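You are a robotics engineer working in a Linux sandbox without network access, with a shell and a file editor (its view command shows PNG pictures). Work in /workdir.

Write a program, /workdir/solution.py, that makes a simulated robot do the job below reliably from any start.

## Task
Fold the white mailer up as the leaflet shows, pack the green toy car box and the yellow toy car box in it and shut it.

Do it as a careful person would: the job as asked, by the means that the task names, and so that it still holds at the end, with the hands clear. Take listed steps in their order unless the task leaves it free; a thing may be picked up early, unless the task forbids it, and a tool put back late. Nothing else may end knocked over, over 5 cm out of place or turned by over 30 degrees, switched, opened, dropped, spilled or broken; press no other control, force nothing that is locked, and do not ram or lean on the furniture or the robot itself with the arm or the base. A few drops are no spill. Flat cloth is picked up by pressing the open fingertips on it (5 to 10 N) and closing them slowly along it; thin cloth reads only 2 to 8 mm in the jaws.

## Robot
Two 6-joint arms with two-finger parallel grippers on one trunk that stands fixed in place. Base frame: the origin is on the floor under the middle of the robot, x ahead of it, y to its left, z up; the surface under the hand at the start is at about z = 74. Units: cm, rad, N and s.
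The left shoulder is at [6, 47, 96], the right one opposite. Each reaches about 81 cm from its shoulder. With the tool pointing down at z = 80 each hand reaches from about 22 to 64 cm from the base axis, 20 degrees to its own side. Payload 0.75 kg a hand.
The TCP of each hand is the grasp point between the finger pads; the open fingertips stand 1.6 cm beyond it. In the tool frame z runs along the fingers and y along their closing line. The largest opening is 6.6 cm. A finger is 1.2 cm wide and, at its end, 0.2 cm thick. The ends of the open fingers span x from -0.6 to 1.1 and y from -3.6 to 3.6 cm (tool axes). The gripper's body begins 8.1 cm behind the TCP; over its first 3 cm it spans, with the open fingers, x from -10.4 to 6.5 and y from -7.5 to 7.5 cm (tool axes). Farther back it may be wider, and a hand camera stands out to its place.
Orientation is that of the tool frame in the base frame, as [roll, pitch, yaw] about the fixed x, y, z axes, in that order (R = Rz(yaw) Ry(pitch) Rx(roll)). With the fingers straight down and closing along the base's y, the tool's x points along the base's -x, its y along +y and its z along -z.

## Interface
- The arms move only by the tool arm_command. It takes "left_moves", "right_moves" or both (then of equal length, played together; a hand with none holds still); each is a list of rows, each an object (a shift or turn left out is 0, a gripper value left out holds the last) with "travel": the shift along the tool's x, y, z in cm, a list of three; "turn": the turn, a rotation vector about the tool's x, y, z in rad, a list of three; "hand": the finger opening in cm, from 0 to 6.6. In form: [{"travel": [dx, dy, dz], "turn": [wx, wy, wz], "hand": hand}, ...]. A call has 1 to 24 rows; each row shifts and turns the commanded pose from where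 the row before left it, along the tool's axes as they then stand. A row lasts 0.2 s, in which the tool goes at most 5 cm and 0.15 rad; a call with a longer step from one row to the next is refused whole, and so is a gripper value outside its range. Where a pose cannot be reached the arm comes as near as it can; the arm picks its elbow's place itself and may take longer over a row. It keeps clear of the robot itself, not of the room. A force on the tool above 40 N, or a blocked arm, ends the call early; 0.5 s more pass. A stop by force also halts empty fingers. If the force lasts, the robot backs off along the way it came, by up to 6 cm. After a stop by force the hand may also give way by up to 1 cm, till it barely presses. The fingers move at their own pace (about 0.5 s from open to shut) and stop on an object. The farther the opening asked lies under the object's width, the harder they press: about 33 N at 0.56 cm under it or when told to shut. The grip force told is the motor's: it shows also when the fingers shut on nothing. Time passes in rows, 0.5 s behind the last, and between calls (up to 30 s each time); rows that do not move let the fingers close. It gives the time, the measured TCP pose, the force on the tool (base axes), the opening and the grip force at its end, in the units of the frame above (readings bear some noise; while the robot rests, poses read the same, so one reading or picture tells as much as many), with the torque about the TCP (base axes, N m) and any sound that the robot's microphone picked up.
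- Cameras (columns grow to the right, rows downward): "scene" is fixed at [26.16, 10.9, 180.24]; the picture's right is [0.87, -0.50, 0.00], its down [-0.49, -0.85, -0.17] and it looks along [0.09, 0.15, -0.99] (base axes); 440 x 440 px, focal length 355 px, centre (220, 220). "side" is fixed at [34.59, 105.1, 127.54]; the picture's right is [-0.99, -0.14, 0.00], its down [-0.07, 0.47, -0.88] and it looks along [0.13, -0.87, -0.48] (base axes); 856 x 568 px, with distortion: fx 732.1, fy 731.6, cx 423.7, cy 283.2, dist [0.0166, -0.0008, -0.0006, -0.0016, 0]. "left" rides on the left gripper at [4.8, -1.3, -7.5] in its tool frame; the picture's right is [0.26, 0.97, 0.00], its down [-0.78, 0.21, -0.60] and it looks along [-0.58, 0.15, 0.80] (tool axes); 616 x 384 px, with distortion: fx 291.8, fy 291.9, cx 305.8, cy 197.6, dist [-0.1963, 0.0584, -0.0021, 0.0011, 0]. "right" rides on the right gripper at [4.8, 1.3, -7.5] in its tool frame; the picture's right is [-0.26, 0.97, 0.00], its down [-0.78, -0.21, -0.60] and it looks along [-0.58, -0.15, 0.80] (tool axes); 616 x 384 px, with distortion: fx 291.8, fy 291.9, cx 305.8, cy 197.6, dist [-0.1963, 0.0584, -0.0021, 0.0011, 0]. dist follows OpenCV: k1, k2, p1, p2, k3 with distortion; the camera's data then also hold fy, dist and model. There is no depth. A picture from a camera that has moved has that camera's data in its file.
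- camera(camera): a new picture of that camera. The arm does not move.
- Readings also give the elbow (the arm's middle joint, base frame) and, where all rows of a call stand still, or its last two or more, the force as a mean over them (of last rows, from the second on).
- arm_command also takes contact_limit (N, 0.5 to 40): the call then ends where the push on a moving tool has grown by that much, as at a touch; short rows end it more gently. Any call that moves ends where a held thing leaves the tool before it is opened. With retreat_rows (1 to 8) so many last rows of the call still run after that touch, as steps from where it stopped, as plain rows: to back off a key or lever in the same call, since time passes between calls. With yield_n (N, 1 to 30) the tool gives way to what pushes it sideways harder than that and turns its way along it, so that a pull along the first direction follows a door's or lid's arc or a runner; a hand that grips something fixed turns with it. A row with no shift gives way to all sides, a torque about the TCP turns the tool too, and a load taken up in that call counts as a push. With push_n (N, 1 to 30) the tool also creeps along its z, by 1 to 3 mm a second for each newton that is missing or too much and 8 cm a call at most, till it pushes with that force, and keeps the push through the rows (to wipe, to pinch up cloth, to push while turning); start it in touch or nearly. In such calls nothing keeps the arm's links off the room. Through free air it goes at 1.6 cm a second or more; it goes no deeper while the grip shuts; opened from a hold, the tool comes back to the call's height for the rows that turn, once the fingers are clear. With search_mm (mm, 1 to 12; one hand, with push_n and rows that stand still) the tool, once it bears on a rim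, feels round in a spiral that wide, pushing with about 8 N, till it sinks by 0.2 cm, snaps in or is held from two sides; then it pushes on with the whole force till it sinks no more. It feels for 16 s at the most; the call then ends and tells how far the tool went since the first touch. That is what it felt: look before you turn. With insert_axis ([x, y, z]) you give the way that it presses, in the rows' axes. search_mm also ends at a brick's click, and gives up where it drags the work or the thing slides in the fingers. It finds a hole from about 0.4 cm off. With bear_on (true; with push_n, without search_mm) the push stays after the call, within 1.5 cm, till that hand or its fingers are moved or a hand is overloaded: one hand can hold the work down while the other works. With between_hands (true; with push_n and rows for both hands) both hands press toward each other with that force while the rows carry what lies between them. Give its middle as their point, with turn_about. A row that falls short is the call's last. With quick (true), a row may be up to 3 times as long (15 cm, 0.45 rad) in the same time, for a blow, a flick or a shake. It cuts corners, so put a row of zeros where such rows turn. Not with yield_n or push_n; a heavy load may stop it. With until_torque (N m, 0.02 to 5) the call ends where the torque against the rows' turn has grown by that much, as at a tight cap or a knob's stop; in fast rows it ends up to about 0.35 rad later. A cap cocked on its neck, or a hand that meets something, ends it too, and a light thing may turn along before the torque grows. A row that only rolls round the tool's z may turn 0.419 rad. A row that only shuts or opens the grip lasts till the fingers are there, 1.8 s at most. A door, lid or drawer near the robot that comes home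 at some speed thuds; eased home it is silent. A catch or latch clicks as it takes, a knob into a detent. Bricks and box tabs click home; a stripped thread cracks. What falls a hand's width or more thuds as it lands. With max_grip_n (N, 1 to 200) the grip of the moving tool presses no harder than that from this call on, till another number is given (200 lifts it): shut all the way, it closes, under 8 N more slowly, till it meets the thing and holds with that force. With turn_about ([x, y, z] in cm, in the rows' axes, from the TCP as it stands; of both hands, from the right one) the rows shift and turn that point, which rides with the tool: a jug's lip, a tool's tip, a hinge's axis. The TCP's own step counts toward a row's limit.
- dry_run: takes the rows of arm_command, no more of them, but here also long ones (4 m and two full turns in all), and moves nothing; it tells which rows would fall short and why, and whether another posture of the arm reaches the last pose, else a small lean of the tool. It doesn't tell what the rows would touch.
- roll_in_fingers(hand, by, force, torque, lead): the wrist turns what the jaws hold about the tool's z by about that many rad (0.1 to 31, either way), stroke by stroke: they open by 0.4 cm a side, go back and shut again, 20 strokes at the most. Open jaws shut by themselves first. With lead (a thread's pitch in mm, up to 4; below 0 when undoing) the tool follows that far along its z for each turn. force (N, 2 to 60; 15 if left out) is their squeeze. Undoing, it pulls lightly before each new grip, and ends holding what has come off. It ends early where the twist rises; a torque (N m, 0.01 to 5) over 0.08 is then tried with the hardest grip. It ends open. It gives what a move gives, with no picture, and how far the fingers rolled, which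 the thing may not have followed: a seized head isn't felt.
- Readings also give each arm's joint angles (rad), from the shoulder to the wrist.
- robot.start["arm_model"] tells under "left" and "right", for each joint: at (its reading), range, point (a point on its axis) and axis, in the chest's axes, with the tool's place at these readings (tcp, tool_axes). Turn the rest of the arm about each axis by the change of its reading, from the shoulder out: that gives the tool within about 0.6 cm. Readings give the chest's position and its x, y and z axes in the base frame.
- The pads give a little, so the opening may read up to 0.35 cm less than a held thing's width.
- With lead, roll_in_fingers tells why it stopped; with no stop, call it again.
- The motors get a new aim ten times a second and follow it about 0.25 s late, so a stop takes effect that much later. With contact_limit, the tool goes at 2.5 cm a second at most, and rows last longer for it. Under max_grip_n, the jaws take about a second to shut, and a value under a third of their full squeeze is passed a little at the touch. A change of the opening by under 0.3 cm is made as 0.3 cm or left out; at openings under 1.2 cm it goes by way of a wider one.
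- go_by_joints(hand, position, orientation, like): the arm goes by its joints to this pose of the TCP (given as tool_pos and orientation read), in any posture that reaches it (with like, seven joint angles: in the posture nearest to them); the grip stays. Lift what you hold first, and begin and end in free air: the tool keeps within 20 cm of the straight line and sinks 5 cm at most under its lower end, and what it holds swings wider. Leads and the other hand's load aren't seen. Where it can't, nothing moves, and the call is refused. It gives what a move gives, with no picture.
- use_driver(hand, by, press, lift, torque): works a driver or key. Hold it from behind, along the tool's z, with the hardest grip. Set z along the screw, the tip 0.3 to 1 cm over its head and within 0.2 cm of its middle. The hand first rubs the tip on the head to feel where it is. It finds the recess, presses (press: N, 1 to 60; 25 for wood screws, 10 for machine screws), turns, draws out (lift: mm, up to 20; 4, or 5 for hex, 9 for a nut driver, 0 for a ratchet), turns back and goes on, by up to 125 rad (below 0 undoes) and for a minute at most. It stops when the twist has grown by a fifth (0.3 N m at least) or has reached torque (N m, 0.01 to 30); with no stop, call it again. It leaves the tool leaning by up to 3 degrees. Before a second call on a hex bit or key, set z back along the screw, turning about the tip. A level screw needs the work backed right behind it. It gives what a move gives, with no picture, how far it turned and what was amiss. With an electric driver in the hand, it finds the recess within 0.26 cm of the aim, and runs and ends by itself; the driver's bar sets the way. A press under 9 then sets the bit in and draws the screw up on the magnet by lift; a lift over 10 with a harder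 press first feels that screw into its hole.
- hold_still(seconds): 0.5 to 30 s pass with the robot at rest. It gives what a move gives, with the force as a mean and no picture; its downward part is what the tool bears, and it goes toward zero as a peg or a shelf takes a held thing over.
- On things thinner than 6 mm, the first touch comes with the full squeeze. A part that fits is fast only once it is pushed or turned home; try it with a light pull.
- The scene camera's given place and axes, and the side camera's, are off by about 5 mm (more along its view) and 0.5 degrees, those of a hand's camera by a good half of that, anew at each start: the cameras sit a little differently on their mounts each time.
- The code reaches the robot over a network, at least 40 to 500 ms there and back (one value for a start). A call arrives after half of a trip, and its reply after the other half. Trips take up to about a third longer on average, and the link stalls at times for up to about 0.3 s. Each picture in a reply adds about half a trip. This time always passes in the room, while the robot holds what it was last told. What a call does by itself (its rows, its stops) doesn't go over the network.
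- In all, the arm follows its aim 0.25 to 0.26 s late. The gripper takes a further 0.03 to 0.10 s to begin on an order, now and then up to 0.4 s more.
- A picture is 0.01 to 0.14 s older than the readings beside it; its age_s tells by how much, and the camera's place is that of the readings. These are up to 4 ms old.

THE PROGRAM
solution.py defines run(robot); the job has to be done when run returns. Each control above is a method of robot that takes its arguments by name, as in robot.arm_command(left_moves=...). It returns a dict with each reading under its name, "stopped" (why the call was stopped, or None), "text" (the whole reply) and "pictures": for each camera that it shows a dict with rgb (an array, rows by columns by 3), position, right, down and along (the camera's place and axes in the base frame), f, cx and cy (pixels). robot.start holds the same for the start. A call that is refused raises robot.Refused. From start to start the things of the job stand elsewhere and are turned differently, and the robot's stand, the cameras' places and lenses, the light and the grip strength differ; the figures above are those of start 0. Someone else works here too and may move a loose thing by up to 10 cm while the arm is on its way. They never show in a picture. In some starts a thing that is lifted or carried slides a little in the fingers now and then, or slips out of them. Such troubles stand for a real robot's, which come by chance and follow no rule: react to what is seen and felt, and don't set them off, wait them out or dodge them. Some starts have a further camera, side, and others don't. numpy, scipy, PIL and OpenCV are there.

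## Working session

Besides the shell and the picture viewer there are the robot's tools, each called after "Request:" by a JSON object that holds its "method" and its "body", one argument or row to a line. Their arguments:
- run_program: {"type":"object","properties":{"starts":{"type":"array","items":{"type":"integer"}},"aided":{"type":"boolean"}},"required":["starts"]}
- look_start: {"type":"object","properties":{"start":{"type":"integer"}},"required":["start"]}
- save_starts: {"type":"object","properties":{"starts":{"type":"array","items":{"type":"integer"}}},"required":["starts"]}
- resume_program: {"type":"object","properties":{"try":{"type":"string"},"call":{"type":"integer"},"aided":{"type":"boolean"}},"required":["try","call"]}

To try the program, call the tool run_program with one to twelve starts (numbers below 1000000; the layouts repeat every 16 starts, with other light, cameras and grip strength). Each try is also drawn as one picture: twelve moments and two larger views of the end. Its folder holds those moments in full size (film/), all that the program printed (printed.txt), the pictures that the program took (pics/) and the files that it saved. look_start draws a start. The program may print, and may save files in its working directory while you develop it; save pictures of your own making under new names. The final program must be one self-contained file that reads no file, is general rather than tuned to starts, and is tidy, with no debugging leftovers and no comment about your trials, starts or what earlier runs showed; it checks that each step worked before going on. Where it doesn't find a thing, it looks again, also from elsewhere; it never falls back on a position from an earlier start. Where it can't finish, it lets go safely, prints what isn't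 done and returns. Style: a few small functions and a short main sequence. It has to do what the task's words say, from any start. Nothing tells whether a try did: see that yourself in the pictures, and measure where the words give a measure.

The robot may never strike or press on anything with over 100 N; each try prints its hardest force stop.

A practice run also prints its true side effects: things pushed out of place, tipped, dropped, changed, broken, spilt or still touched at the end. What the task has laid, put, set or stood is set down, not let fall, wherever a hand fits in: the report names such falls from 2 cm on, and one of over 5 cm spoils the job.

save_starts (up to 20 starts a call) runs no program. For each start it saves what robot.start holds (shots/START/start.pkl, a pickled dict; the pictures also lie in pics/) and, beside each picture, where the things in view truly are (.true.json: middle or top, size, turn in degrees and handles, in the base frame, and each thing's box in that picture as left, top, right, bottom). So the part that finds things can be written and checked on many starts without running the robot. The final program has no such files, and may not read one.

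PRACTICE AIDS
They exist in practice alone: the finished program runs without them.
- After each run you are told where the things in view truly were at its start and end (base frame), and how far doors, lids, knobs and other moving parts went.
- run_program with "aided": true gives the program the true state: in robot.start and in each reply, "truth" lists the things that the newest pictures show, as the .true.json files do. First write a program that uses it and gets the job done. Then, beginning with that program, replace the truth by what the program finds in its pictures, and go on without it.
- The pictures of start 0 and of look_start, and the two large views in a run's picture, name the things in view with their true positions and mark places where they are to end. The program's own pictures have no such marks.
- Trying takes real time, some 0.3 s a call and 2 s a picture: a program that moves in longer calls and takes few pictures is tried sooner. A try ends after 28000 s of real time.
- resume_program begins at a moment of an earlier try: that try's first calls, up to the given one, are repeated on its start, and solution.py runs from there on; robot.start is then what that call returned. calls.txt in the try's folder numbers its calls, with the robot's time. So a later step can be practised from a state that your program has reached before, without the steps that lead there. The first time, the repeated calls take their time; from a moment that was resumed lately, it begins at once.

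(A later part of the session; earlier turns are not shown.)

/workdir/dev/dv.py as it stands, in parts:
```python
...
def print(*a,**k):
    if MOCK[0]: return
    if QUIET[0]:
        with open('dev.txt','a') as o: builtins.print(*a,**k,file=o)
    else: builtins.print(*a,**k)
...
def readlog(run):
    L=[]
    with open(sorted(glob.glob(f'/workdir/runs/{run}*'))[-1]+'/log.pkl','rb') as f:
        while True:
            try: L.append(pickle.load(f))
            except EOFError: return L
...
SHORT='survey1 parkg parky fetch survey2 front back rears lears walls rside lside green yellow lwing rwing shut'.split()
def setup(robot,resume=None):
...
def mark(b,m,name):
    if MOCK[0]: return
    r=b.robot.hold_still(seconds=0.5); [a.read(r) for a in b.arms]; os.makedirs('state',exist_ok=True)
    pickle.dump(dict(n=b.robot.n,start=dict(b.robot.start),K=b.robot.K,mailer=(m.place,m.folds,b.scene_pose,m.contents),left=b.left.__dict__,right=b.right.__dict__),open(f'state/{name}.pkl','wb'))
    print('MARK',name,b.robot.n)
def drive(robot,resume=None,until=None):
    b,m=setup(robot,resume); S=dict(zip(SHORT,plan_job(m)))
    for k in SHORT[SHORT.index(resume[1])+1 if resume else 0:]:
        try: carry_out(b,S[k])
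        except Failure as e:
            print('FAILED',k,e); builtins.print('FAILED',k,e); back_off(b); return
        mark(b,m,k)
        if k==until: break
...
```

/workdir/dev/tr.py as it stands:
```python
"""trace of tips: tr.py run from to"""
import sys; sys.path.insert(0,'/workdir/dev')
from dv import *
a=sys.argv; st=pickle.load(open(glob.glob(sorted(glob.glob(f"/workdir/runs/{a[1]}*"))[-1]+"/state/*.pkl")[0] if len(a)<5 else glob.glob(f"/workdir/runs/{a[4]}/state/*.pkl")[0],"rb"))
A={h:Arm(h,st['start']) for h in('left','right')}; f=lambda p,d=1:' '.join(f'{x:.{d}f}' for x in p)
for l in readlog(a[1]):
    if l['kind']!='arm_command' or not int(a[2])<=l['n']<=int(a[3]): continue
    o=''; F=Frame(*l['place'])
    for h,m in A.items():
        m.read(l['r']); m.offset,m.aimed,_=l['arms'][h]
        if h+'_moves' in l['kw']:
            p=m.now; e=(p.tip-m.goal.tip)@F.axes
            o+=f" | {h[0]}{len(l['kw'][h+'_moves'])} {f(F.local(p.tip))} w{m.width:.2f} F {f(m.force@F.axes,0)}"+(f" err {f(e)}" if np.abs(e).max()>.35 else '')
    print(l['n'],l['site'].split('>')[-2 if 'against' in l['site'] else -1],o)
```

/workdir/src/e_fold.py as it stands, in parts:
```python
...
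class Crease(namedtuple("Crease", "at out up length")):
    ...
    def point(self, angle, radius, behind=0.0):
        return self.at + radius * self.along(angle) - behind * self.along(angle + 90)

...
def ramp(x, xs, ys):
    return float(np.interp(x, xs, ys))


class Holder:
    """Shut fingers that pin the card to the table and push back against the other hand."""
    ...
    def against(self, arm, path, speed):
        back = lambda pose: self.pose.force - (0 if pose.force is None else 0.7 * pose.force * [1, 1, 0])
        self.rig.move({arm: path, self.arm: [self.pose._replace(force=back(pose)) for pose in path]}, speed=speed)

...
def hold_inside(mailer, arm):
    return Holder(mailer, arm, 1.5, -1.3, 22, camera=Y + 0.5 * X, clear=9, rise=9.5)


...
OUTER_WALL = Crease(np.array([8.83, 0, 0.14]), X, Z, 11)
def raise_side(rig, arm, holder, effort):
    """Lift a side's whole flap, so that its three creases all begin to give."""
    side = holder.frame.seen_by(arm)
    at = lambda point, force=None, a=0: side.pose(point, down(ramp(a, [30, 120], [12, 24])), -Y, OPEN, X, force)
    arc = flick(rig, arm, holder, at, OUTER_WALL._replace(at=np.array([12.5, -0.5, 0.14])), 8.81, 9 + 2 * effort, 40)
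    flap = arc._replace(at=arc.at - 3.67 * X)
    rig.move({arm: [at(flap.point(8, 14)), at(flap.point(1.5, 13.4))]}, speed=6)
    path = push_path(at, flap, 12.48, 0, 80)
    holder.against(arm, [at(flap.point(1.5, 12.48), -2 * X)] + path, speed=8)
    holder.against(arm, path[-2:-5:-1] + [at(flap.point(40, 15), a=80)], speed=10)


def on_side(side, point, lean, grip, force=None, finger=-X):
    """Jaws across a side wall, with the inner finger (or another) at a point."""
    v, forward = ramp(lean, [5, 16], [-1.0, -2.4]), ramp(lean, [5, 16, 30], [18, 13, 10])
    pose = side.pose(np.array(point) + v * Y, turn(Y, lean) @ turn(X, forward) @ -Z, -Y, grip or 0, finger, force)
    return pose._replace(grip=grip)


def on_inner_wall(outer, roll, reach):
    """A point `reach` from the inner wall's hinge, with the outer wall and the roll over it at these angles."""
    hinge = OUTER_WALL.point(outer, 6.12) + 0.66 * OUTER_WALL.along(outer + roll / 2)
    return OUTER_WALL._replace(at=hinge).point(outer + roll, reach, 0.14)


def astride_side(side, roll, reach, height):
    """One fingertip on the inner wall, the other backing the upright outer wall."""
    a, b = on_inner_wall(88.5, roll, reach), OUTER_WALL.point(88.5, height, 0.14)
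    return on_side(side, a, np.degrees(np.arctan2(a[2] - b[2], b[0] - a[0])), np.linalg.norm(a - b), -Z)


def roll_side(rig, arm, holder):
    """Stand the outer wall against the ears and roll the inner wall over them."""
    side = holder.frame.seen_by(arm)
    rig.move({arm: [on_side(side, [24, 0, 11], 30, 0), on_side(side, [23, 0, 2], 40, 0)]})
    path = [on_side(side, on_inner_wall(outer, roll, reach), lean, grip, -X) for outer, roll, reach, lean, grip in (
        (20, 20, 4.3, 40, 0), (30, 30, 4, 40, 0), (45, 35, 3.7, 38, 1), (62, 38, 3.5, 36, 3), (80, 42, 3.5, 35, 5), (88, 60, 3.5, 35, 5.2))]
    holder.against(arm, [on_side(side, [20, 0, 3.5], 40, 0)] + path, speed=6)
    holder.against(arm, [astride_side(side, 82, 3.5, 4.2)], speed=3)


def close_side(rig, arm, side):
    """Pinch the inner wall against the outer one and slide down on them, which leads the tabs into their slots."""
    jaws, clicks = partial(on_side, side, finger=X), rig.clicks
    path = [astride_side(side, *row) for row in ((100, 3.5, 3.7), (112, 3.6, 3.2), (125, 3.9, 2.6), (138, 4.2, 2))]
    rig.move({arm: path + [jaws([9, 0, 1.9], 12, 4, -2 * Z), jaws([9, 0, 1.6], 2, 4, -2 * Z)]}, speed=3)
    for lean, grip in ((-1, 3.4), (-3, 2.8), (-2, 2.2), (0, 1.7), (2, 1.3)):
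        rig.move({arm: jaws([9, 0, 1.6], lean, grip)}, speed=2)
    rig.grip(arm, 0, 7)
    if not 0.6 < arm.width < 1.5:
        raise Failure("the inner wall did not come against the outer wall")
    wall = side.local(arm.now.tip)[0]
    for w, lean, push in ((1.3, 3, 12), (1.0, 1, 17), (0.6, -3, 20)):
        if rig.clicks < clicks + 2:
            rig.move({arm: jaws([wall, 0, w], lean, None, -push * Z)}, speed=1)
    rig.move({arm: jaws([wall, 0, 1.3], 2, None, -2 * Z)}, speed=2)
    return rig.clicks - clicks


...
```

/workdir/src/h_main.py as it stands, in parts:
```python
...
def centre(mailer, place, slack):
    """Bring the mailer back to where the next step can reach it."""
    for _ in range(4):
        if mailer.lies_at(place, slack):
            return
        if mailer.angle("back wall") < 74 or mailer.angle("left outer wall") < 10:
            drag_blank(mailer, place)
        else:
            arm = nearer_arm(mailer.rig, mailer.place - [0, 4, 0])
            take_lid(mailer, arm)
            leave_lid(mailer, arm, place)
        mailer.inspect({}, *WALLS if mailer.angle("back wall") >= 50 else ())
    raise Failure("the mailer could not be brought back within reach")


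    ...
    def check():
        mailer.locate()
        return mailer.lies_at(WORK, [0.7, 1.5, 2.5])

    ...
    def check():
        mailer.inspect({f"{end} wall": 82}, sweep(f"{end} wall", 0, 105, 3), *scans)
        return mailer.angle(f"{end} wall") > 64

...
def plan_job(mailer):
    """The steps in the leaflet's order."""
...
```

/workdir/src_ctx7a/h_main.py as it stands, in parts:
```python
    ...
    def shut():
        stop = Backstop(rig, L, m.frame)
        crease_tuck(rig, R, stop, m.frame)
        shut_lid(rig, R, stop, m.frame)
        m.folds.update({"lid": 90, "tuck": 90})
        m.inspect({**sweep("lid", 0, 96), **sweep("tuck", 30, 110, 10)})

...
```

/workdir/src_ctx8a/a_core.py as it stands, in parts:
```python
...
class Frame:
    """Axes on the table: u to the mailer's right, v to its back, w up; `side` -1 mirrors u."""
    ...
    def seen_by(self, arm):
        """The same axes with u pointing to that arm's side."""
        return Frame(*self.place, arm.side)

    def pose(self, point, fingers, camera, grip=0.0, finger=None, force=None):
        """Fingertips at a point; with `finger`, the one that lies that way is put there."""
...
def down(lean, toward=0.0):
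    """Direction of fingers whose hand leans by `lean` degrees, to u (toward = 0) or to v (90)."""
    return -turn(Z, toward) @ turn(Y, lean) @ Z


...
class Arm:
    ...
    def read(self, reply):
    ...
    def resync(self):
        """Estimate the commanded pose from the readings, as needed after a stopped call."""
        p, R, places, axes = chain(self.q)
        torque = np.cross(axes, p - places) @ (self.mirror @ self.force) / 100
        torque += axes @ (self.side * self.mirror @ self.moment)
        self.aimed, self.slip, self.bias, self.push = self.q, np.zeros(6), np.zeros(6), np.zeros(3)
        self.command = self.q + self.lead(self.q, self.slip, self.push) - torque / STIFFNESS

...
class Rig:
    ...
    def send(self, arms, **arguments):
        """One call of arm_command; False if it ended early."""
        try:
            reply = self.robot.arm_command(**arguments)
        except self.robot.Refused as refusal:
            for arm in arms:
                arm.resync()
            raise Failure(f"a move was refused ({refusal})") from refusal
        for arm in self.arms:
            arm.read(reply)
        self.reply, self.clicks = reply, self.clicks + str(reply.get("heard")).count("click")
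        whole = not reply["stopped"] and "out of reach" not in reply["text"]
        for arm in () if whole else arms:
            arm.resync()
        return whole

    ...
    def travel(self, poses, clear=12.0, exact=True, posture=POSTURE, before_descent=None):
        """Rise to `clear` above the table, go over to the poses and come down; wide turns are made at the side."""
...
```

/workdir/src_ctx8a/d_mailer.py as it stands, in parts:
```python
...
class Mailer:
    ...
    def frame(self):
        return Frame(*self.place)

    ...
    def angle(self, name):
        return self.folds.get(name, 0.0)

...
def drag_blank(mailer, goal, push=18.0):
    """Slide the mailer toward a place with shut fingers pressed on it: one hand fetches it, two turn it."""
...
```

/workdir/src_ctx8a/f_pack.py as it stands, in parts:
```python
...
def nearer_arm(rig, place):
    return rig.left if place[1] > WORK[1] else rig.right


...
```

```bash
cd /workdir; python3 dev/tr.py 053 361 397 044_start14 | cut -c1-150; python3 dev/tr.py 053 622 660 044_start14 | grep -v press_side| cut -c1-150
```

```text
361 leave:43  | l4 -1.7 -1.5 0.6 w0.00 F -10 -8 15
362 leave:46  | l7 -13.8 -1.4 9.9 w0.00 F 3 5 -2
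363 take_lid:192  | l2 -13.7 -1.4 15.7 w0.00 F -0 -1 -4
364 take_lid:192  | l12 -22.8 -5.1 13.6 w0.00 F 2 5 -2 err -0.0 -0.3 -0.4
365 take_lid:192  | l24 -22.7 -5.7 13.3 w6.58 F 1 1 2
366 take_lid:192  | l14 -22.7 -5.3 13.6 w6.58 F 0 2 2 err 0.0 -0.5 -0.4
367 take_lid:192  | l22 -13.2 9.0 18.4 w6.58 F -3 -7 -0
368 take_lid:192  | l1 -13.0 9.3 18.6 w6.58 F -3 -9 -1
369 take_lid:193  | l12 -1.4 8.7 14.9 w1.48 F -5 -8 0
370 take_lid:194  | l1 -1.2 8.5 15.0 w0.21 F -3 -4 1
371 take_lid:198  | l5 -1.3 6.0 15.3 w0.18 F 6 7 4
372 close_side:257  | r12 6.9 -1.2 1.6 w3.90 F 7 -5 3
373 close_side:259  | r1 7.1 -1.0 1.7 w3.46 F 3 -2 2
374 close_side:259  | r1 7.4 -0.9 1.7 w2.76 F 5 -4 2
375 close_side:259  | r1 7.8 -0.9 1.8 w2.13 F 4 -2 -0
376 close_side:259  | r1 7.8 -1.0 1.7 w2.16 F 2 -1 6
377 close_side:259  | r1 8.3 -1.2 1.7 w1.82 F 3 -1 1
378 close_side:259  | r1 8.3 -1.0 1.5 w1.82 F 5 -4 2
379 close_side:259  | r1 8.7 -1.1 1.3 w1.30 F 2 -1 0
380 close_side:259  | r2 8.5 -1.0 1.6 w1.27 F -1 -0 -3
381 close_side:260  | r1 8.5 -1.0 1.6 w0.86 F -2 1 0
382 close_side:267  | r1 8.5 -1.0 1.6 w0.86 F -2 2 13
384 press_side:275  | r1 8.8 -1.0 1.1 w2.78 F -2 2 4
385 press_side:276  | r5 8.5 -1.8 7.5 w2.78 F -0 0 -3
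386 press_side:277  | r2 8.6 -1.8 6.9 w0.34 F -1 0 4 err 0.3 0.1 -0.4
387 press_side:281  | r1 8.5 -1.9 7.1 w0.34 F -0 1 -3
388 press_side:281  | r1 8.1 -1.7 7.7 w0.34 F 0 1 -3 err -0.2 0.2 0.4
389 press_side:281  | r1 8.5 -2.1 7.1 w0.34 F -1 -0 1
390 press_side:282  | r6 8.4 -2.1 6.8 w0.31 F 1 0 22 err 0.0 -0.2 0.4
391 press_side:283  | r7 8.3 -2.1 7.3 w0.34 F -0 0 -4
392 press_side:286  | r7 17.5 -3.2 9.9 w0.00 F -5 3 -2
394 leave_lid:204  | l4 -1.2 6.5 15.6 w0.18 F 5 7 -2 err 0.3 0.6 0.4
395 leave_lid:205  | l1 -1.2 6.2 15.6 w4.50 F 1 1 -3 err 0.3 0.3 0.4
396 leave_lid:206  | l6 -15.7 6.4 19.1 w4.50 F 3 7 -1
397 inspect:59  | l13 -21.5 -0.9 14.1 w4.50 F 1 5 -1 err 0.5 0.3 0.1 | r13 22.1 -1.4 13.8 w0.00 F -4 3 -3
622 take_lid:194  | r1 1.3 5.5 15.4 w0.18 F 6 -8 0
623 take_lid:198  | r2 1.3 5.6 15.4 w0.18 F 6 -9 7
624 close_side:257  | l12 -6.7 -0.9 1.8 w4.03 F -5 -4 3
625 close_side:259  | l1 -6.9 -0.7 2.0 w3.38 F -5 -3 2 err 0.4 0.3 0.4
626 close_side:259  | l1 -7.2 -0.7 2.0 w2.81 F -5 -3 2 err 0.5 0.3 0.4
627 close_side:259  | l1 -7.5 -0.6 2.0 w2.29 F 8 5 -4 err 0.4 0.4 0.4
628 close_side:259  | l1 -7.8 -0.6 2.1 w1.69 F 0 1 0 err 0.4 0.4 0.5
629 close_side:259  | l2 -7.9 -0.9 1.8 w1.69 F 3 1 4
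630 close_side:259  | l1 -8.2 -0.9 1.7 w1.30 F -2 -2 1
631 close_side:259  | l1 -8.3 -1.1 1.6 w1.30 F 5 3 -1
632 close_side:260  | l1 -8.4 -1.2 1.6 w0.99 F 4 3 -0
633 close_side:266  | l3 -8.5 -1.2 1.4 w0.96 F 6 4 11
634 close_side:266  | l2 -8.4 -1.2 1.4 w0.91 F -8 -5 23 err 0.0 -0.2 0.4
635 close_side:266  | l2 -8.4 -1.0 1.2 w0.94 F -10 -6 30 err 0.1 -0.0 0.6
636 close_side:267  | l4 -8.6 -1.2 1.1 w0.91 F 7 3 -1
656 leave_lid:204  | r3 0.8 5.5 16.9 w0.18 F -5 7 -1 err -0.7 -0.4 1.7
657 leave_lid:205  | r1 1.0 5.5 17.0 w4.47 F -3 4 -3 err -0.5 -0.5 1.8
658 leave_lid:206  | r6 15.7 5.9 20.2 w4.47 F -4 5 -1 err -0.3 -0.2 1.3
659 inspect:59  | l14 -21.9 -1.4 13.9 w0.00 F 3 5 -2 | r14 21.4 -1.5 14.9 w4.47 F -4 6 -2 err -0.6 -0.3 0.9
660 inspect:59  | l24 -22.5 -1.9 13.3 w6.58 F -3 -5 -1 | r24 21.1 -2.0 14.8 w6.58 F 2 -2 1 err -0.8 -0.2 1.1
```

```bash
cd /workdir; python3 - <<'E'
import sys; sys.path.insert(0,'/workdir/dev')
from dv import *
import builtins
for l in readlog('053'):
    if l['kind']=='arm_command' and (620<=l['n']<=657 or 370<=l['n']<=394):
        h='right' if l['n']>500 else 'left'
        r=l['r']; builtins.print(l['n'],l['site'][-16:],np.round(r[h+'_tool_pos'],2),np.round(r[h+'_contact_force']),r['stopped'] and 'STOP', np.round(np.sum([x.get('travel',[0,0,0]) for x in l['kw'][h+'_moves']],0),2) if h+'_moves' in l['kw'] else '') if (l['n'] in (620,621,622,623,624,627,628,629,630,631,636,655,656,657,370,371,374,375,376,377,379,380,392,394)) else None
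E
```

```text
370 take_lid:194 [47.93  5.53 88.95] [-3.  3.  1.] None [0 0 0]
371 take_lid:198 [45.34  5.73 89.33] [ 6. -7.  4.] None [-0.18  3.19 -0.4 ]
374 close_side:259 [45.64  6.17 89.38] [ 5. -3.  4.] None 
375 close_side:259 [45.55  6.13 89.35] [-3.  3.  1.] STOP 
376 close_side:259 [45.53  6.12 89.35] [-3.  2.  0.] None 
377 close_side:259 [45.37  6.02 89.35] [ 0. -0. -0.] STOP 
379 close_side:259 [45.35  5.9  89.35] [-0.  0.  0.] STOP 
380 close_side:259 [45.39  5.93 89.35] [-0.  2.  1.] None 
392 press_side:286 [45.38  5.92 89.37] [ 0. -0.  0.] None 
394 leave_lid:204 [43.1   6.9  89.71] [ 7. -5. -2.] None [ 0.27  2.56 -1.23]
620 take_lid:192 [46.75 -8.85 94.18] [ 8.  6. -2.] None [ 0.53 -0.51 -0.71]
621 take_lid:193 [45.94  2.98 90.86] [-8. -6.  1.] None [ 5.52 -0.72 11.31]
622 take_lid:194 [45.93  3.   90.85] [-8. -6.  0.] None [0 0 0]
623 take_lid:198 [46.13  3.03 90.85] [-8. -6.  7.] None [-1.52  0.55  0.52]
624 close_side:257 [46.45  2.85 90.85] [-3. -2.  8.] None 
627 close_side:259 [46.68  2.67 90.83] [-3. -3.  7.] None 
628 close_side:259 [46.59  2.73 90.86] [-1. -1.  2.] STOP 
629 close_side:259 [46.4   2.93 90.86] [-0.  0.  0.] None 
630 close_side:259 [46.29  3.02 90.91] [ 0.  0. -1.] STOP 
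631 close_side:259 [46.19  3.1  90.9 ] [-1.  1. -0.] None 
636 close_side:267 [46.04  3.2  90.89] [-1.  1. -0.] None 
656 leave_lid:204 [43.7   3.08 92.27] [ 7.  5. -1.] None [ 1.75 -2.83 -1.68]
657 leave_lid:205 [43.61  2.95 92.35] [ 4.  3. -3.] None [0 0 0]
```

```bash
cd /workdir; python3 - <<'E'
def sub(f,a,b):
    s=open(f).read(); assert s.count(a)==1,(f,a,s.count(a)); open(f,'w').write(s.replace(a,b))
sub('src/a_core.py','''        for arm in () if whole else arms:
            arm.resync()''','''        for arm in () if whole else self.arms:
            arm.resync()''')
sub('src/h_main.py','''        if mailer.angle("back wall") < 74 or mailer.angle("left outer wall") < 10:
            drag_blank(mailer, place)
        else:
            arm = nearer_arm(mailer.rig, mailer.place - [0, 4, 0])
''','''        if max(mailer.angle("left outer wall"), mailer.angle("right outer wall")) < 10:
            drag_blank(mailer, place)
        else:
            arm = nearer_arm(mailer.rig, mailer.place + 5 * Y)
''')
sub('src/e_fold.py','''    return Holder(mailer, arm, 1.5, -1.3, 22, camera=Y + 0.5 * X, clear=9, rise=9.5)
''','''    camera = Y + 0.5 * X
    mailer.rig.travel({arm: mailer.frame.seen_by(arm).pose([9, -3, 9], down(20), camera)}, clear=9, exact=False)
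    return Holder(mailer, arm, 1.5, -1.3, 20, camera=camera, clear=9, rise=9.5)
''')
sub('src/e_fold.py','8.81, 9 + 2 * effort, 40)','8.81, 9 + effort, 40)')
sub('src/e_fold.py','v, forward = ramp(lean, [5, 16], [-1.0, -2.4]), ramp(lean, [5, 16, 30], [18, 13, 10])','v, forward = ramp(lean, [5, 16], [-1.1, -2.4]), ramp(lean, [5, 16, 30], [20, 14, 10])')
sub('src/e_fold.py','''        (20, 20, 4.3, 40, 0), (30, 30, 4, 40, 0), (45, 35, 3.7, 38, 1), (62, 38, 3.5, 36, 3), (80, 42, 3.5, 35, 5), (88, 60, 3.5, 35, 5.2))]
    holder.against(arm, [on_side(side, [20, 0, 3.5], 40, 0)] + path, speed=6)
    holder.against(arm, [astride_side(side, 82, 3.5, 4.2)], speed=3)
''','''        (20, 20, 4.3, 40, 0), (30, 30, 3.5, 40, 0), (45, 30, 2.4, 38, 1), (62, 30, 1.6, 36, 2), (80, 35, 1.3, 35, 3), (88, 55, 1.3, 35, 3.3))]
    holder.against(arm, [on_side(side, [20, 0, 3.5], 40, 0)] + path, speed=6)
    holder.against(arm, [astride_side(side, 70, 1.4, 5), astride_side(side, 88, 1.7, 4.9)], speed=3)
''')
sub('src/e_fold.py','((100, 3.5, 3.7), (112, 3.6, 3.2), (125, 3.9, 2.6), (138, 4.2, 2))','((102, 2.2, 4.4), (114, 3, 3.6), (126, 3.7, 2.7), (138, 4.2, 2))')
E
python3 - <<'E'
import sys; sys.path.insert(0,'/workdir/dev')
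from dv import *
import builtins
side=Frame(0,0,0)
for r in ((70,1.4,5),(88,1.7,4.9),(102, 2.2, 4.4), (114, 3, 3.6), (126, 3.7, 2.7), (138, 4.2, 2)):
    a, b = on_inner_wall(88.5, r[0], r[1]), OUTER_WALL.point(88.5, r[2], 0.14)
    builtins.print(r,a,b,np.degrees(np.arctan2(a[2] - b[2], b[0] - a[0])).round(), np.linalg.norm(a - b).round(1))
E
CARDS=1 python3 dev/mock.py '[14]' 2>&1 | grep -E 'hold_inside|roll_side|close_side:25[89]|FAIL|hands' | cut -c1-190
```

```text
(70, 1.4, 5) [7.37 0.   7.45] [9.1  0.   5.13] 53.0 2.9
(88, 1.7, 4.9) [6.86 0.   6.99] [9.1  0.   5.03] 41.0 3.0
(102, 2.2, 4.4) [6.3  0.   6.42] [9.09 0.   4.53] 34.0 3.4
(114, 3, 3.6) [5.62 0.   5.61] [9.06 0.   3.74] 29.0 3.9
(126, 3.7, 2.7) [5.28 0.   4.59] [9.04 0.   2.84] 25.0 4.1
(138, 4.2, 2) [5.39 0.   3.56] [9.02 0.   2.14] 21.0 3.9
[14] 72 fold_front_wall:94>against:40 ** MOCK {'hands': -0.7}
[14] 73 fold_front_wall:95 ** MOCK {'hands': -0.5}
[14] 74 fold_front_wall:95 ** MOCK {'hands': -0.5}
[14] 75 fold_front_wall:96>against:40 ** MOCK {'hands': -0.7}
[14] 242 close_side:259 ** MOCK card r.d405-rwg[6-9]0.6 r.d405-l[9-9]0.9 of 12
[14] 273 hold_inside:52>__init__:36 ** MOCK card r.cam-rwt[3-4]0.7 r.cam-row[4-4]0.8 of 5
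[14] 287 roll_side:251>against:40 ** MOCK card r.cam-row[0-15]0.8 r.cam-rwt[0-15]0.7 of 16
[14] 288 roll_side:252>against:40 ** MOCK card r.cam-row[0-6]0.8 r.cam-rwt[0-6]0.7 of 7
[14] 300 close_side:259 ** MOCK card l.d405-lwg[6-9]0.6 l.d405-l[9-9]0.9 of 12
```

```bash
cd /workdir; sed -i 's/astride_side(side, 70, 1.4, 5), astride_side(side, 88, 1.7, 4.9)/astride_side(side, 74, 1.4, 5.4), astride_side(side, 88, 1.7, 5)/' src/e_fold.py
python3 - <<'E'
s=open('/workdir/dev/dv.py').read()
s=s.replace('''    b,m=setup(robot,resume); S=dict(zip(SHORT,plan_job(m)))
    for k in SHORT[SHORT.index(resume[1])+1 if resume else 0:]:''','''    go_on(*setup(robot,resume),resume and resume[1],until)
def go_on(b,m,after,until=None):
    S=dict(zip(SHORT,plan_job(m)))
    for k in SHORT[SHORT.index(after)+1 if after else 0:]:''')
open('/workdir/dev/dv.py','w').write(s)
E
cat > solution.py <<'E'
import sys; sys.path.insert(0,'/workdir/dev')
from dv import *
def run(robot):
    b,m=setup(robot,('053_start14','rside')); S=dict(zip(SHORT,plan_job(m)))
    S['lside'].act(6)
    if S['lside'].check(): mark(b,m,'lside'); go_on(b,m,'lside')
    else: go_on(b,m,'rside')
E
grep -n "" runs/053_start14/calls.txt | sed -n '403,405p' | cut -c1-100
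```

```text
403:403 897.7 s camera
404:404 901.7 s hold_still
405:405 907.2 s arm_command
```

Request:
{"method": "resume_program", "body": {
  "try": "053_start14",
  "call": 404,
  "aided": true
}}

```text
start 14: the program ran to its end; ended at 1432 s after 257 calls; force stops 0; side effects: none; picture: runs/054_start14/film.png
truly, at the start (base frame, cm): white mailer middle [32.3, 14.4, 74.1], turned -96.0 degrees; green toy car box middle [49.6, 42.4, 74.9], turned -28.0 degrees; white mailer inside top [32.7, 14.4, 74.3], turned -96.0 degrees; yellow toy car box middle [38.9, -11.4, 74.9], turned 20.0 degrees; white mailer right inner wall middle [30.2, -4.1, 74.1], turned to 0.0 degrees (shut 90.0, open 0.0); white mailer right wall top middle [30.6, -0.8, 74.1], turned to 0.0 degrees (shut 90.0, open 0.0); white mailer right back ear middle [39.3, 2.7, 74.1], turned to 0.0 degrees (shut 90.0, open 0.0); white mailer right outer wall middle [31.0, 2.6, 74.1], turned to -0.0 degrees (shut 90.0, open 0.0); white mailer right lid wing middle [47.8, 2.7, 74.1], turned to 0.0 degrees (shut 90.0, open 0.0); white mailer right front ear middle [22.8, 4.6, 74.1], turned to -0.0 degrees (shut 90.0, open 0.0); white mailer back wall middle [40.7, 13.5, 74.1], turned to -0.0 degrees (shut 90.0, open 0.0); white mailer lid middle [48.9, 12.6, 74.1], turned to -0.0 degrees (shut 90.0, open 0.0); white mailer front wall middle [23.9, 15.4, 74.1], turned to 0.0 degrees (shut 90.0, open 0.0); white mailer left inner wall middle [34.4, 32.9, 74.1], turned to 0.0 degrees (shut 90.0, open 0.0); white mailer left wall top middle [34.0, 29.6, 74.1], turned to 0.0 degrees (shut 90.0, open 0.0); white mailer left back ear middle [41.8, 24.3, 74.1], turned to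 0.0 degrees (shut 90.0, open 0.0)
truly, at the end (base frame, cm): white mailer middle [37.8, 2.6, 74.1], turned -89.0 degrees; green toy car box middle [38.3, 5.3, 75.2], turned -179.0 degrees; yellow toy car box middle [38.4, -0.3, 75.2], turned 1.0 degrees; white mailer right wall top middle [38.0, -5.9, 80.3], turned to 86.6 degrees (shut 90.0, open 0.0); white mailer right outer wall middle [38.0, -6.2, 77.2], turned to 89.6 degrees (shut 90.0, open 0.0); white mailer right inner wall middle [38.0, -5.5, 77.3], turned to 92.7 degrees (shut 90.0, open 0.0); white mailer right lid wing middle [38.1, -5.1, 77.8], turned to 89.0 degrees (shut 90.0, open 0.0); white mailer right front ear middle [34.9, -5.9, 77.1], turned to 89.5 degrees (shut 90.0, open 0.0); white mailer right back ear middle [41.0, -5.8, 77.0], turned to 89.5 degrees (shut 90.0, open 0.0); white mailer left wall top middle [37.7, 11.2, 80.3], turned to 85.2 degrees (shut 90.0, open 0.0); white mailer left outer wall middle [37.7, 11.5, 77.2], turned to 89.6 degrees (shut 90.0, open 0.0); white mailer left back ear middle [40.6, 11.2, 77.0], turned to 89.5 degrees (shut 90.0, open 0.0); white mailer left inner wall middle [37.7, 10.8, 77.3], turned to 94.1 degrees (shut 90.0, open 0.0); white mailer left lid wing middle [37.8, 10.4, 77.8], turned to 89.0 degrees (shut 90.0, open 0.0); white mailer left front ear middle [34.6, 11.1, 77.1], turned to 89.5 degrees (shut 90.0, open 0.0); white mailer lid middle [37.9, 2.6, 80.0], turned to 91.4 degrees (shut 90.0, open 0.0)
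truly, parts that move: white mailer right inner wall turns from 90 (shut) to 0 (open) degrees: 0 at the start, -0.1 to 100.7 on the way, 92.7 at the end; white mailer right wall top turns from 90 (shut) to 0 (open) degrees: 0 at the start, 0 to 98 on the way, 86.6 at the end; white mailer right back ear turns from 90 (shut) to 0 (open) degrees: 0 at the start, 0 to 97 on the way, 89.5 at the end; white mailer right outer wall turns from 90 (shut) to 0 (open) degrees: -0 at the start, -0 to 91 on the way, 89.6 at the end; white mailer right lid wing turns from 90 (shut) to 0 (open) degrees: 0 at the start, 0 to 163.5 on the way, 89 at the end; white mailer right front ear turns from 90 (shut) to 0 (open) degrees: -0 at the start, -0 to 102 on the way, 89.5 at the end; white mailer back wall turns from 90 (shut) to 0 (open) degrees: -0 at the start, -0 to 91.3 on the way, 91.1 at the end; white mailer lid turns from 90 (shut) to 0 (open) degrees: -0 at the start, -1.9 to 91.4 on the way, 91.4 at the end
```

```bash
cd /workdir; cut -c1-220 runs/054_start14/dev.txt
```

```text
423 FLICK liw 11 6 [0.01 0.   0.22]
427 raise_side [17.08 -0.49 10.89] lean 19 w6.60 g0 F [-4.  5. -2.] [0.4, 7.0, 12.2, 88.1, 88.5] clicks 0
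431 roll_side [ 7.92 -2.01  6.38] lean 40 w2.94 g1 F [ 6. -3.  0.] [90.5, 53.9, 24.7, 88.1, 88.5] clicks 0
447 >> close_side:261 ['stopped in row 1 (left hand): the held thing left the tool; the commanded pose is now the measured one']
449 >> close_side:261 ['stopped in row 1 (left hand): the held thing left the tool; the commanded pose is now the measured one']
451 >> close_side:261 ['stopped in row 1 (left hand): the held thing left the tool; the commanded pose is now the measured one']
456 >> close_side:268 ['heard: click, click']
458 close_side [ 8.31 -1.    1.56] lean 2 w0.86 g23 F [-7.  5.  1.] [89.7, 80.3, 100.1, 86.8, 88.7] clicks 2
466 press_side [17.34 -3.23  9.9 ] lean 2 w0.00 g26 F [-3.  2. -2.] [89.6, 85.2, 94.1, 89.4, 89.1] clicks 2
476 SEEN [ 38.7   4.6 -90. ]  liw94 lwt85+5 lbe90 low90 lfe90+5 bw90 fw89 rbe90+10 riw93 rwt87 row90 rfe90+10
MARK lside 477
513 SEEN [ 38.7   4.6 -90. ]  
MARK green 514
556 SEEN [ 38.7   4.6 -90. ]  
MARK yellow 557
587 SEEN [ 38.8   4.9 -90. ]  lwg88
MARK lwing 588
617 SEEN [ 38.4   2.4 -90. ]  rwg88
MARK rwing 618
660 SEEN [ 37.8   2.6 -89. ]  l91 t-0+79
MARK shut 661
```

View /workdir/runs/054_start14/film.png

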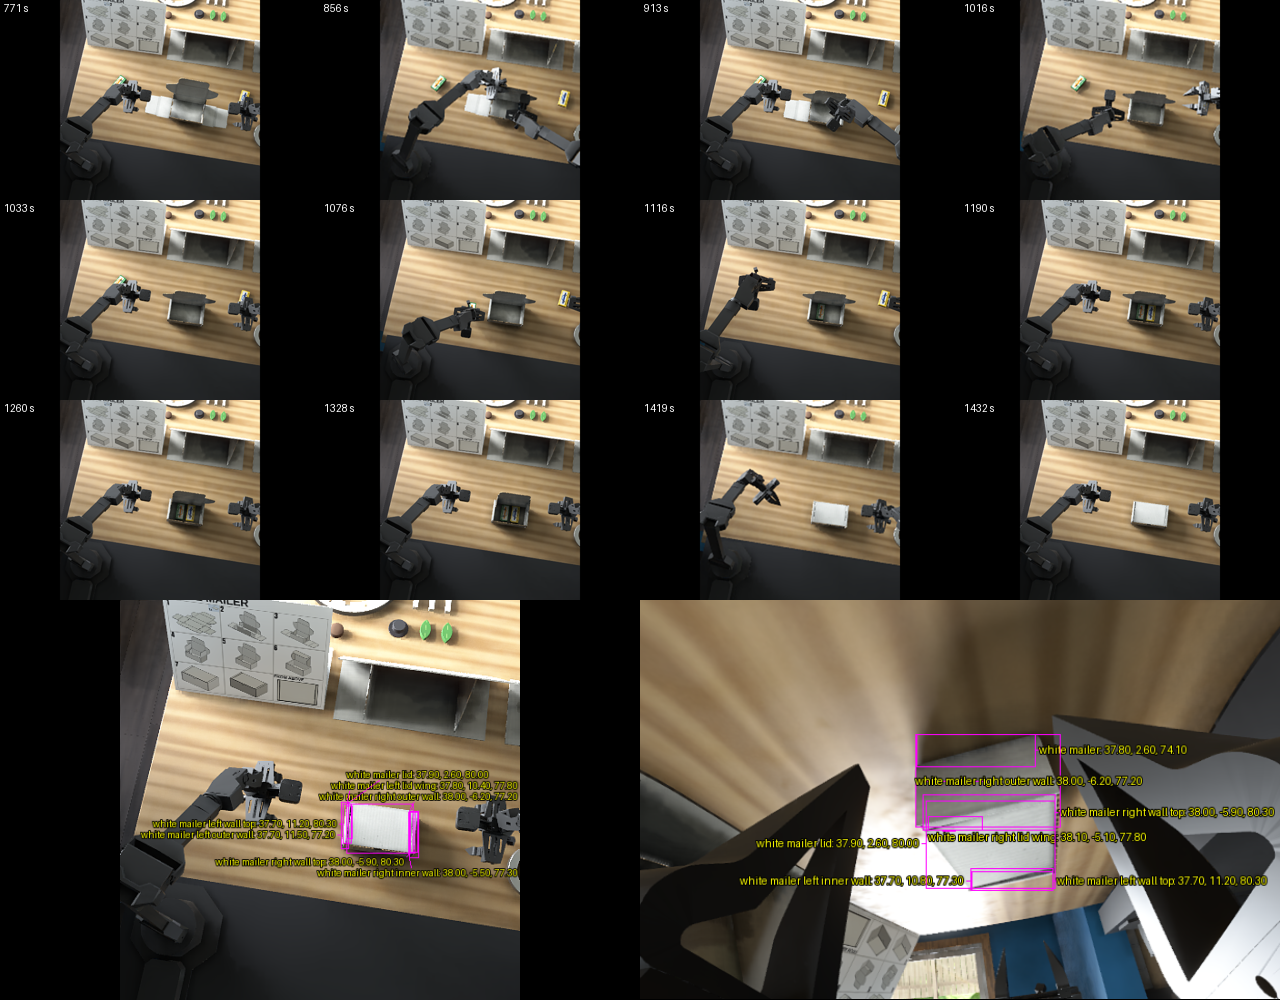

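```bash
cd /workdir; cp -r src src_ctx9a
cat > solution.py <<'E'
import sys; sys.path.insert(0,'/workdir/dev')
from dv import *
def run(robot): drive(robot)
E
```

```text
(no output)
```

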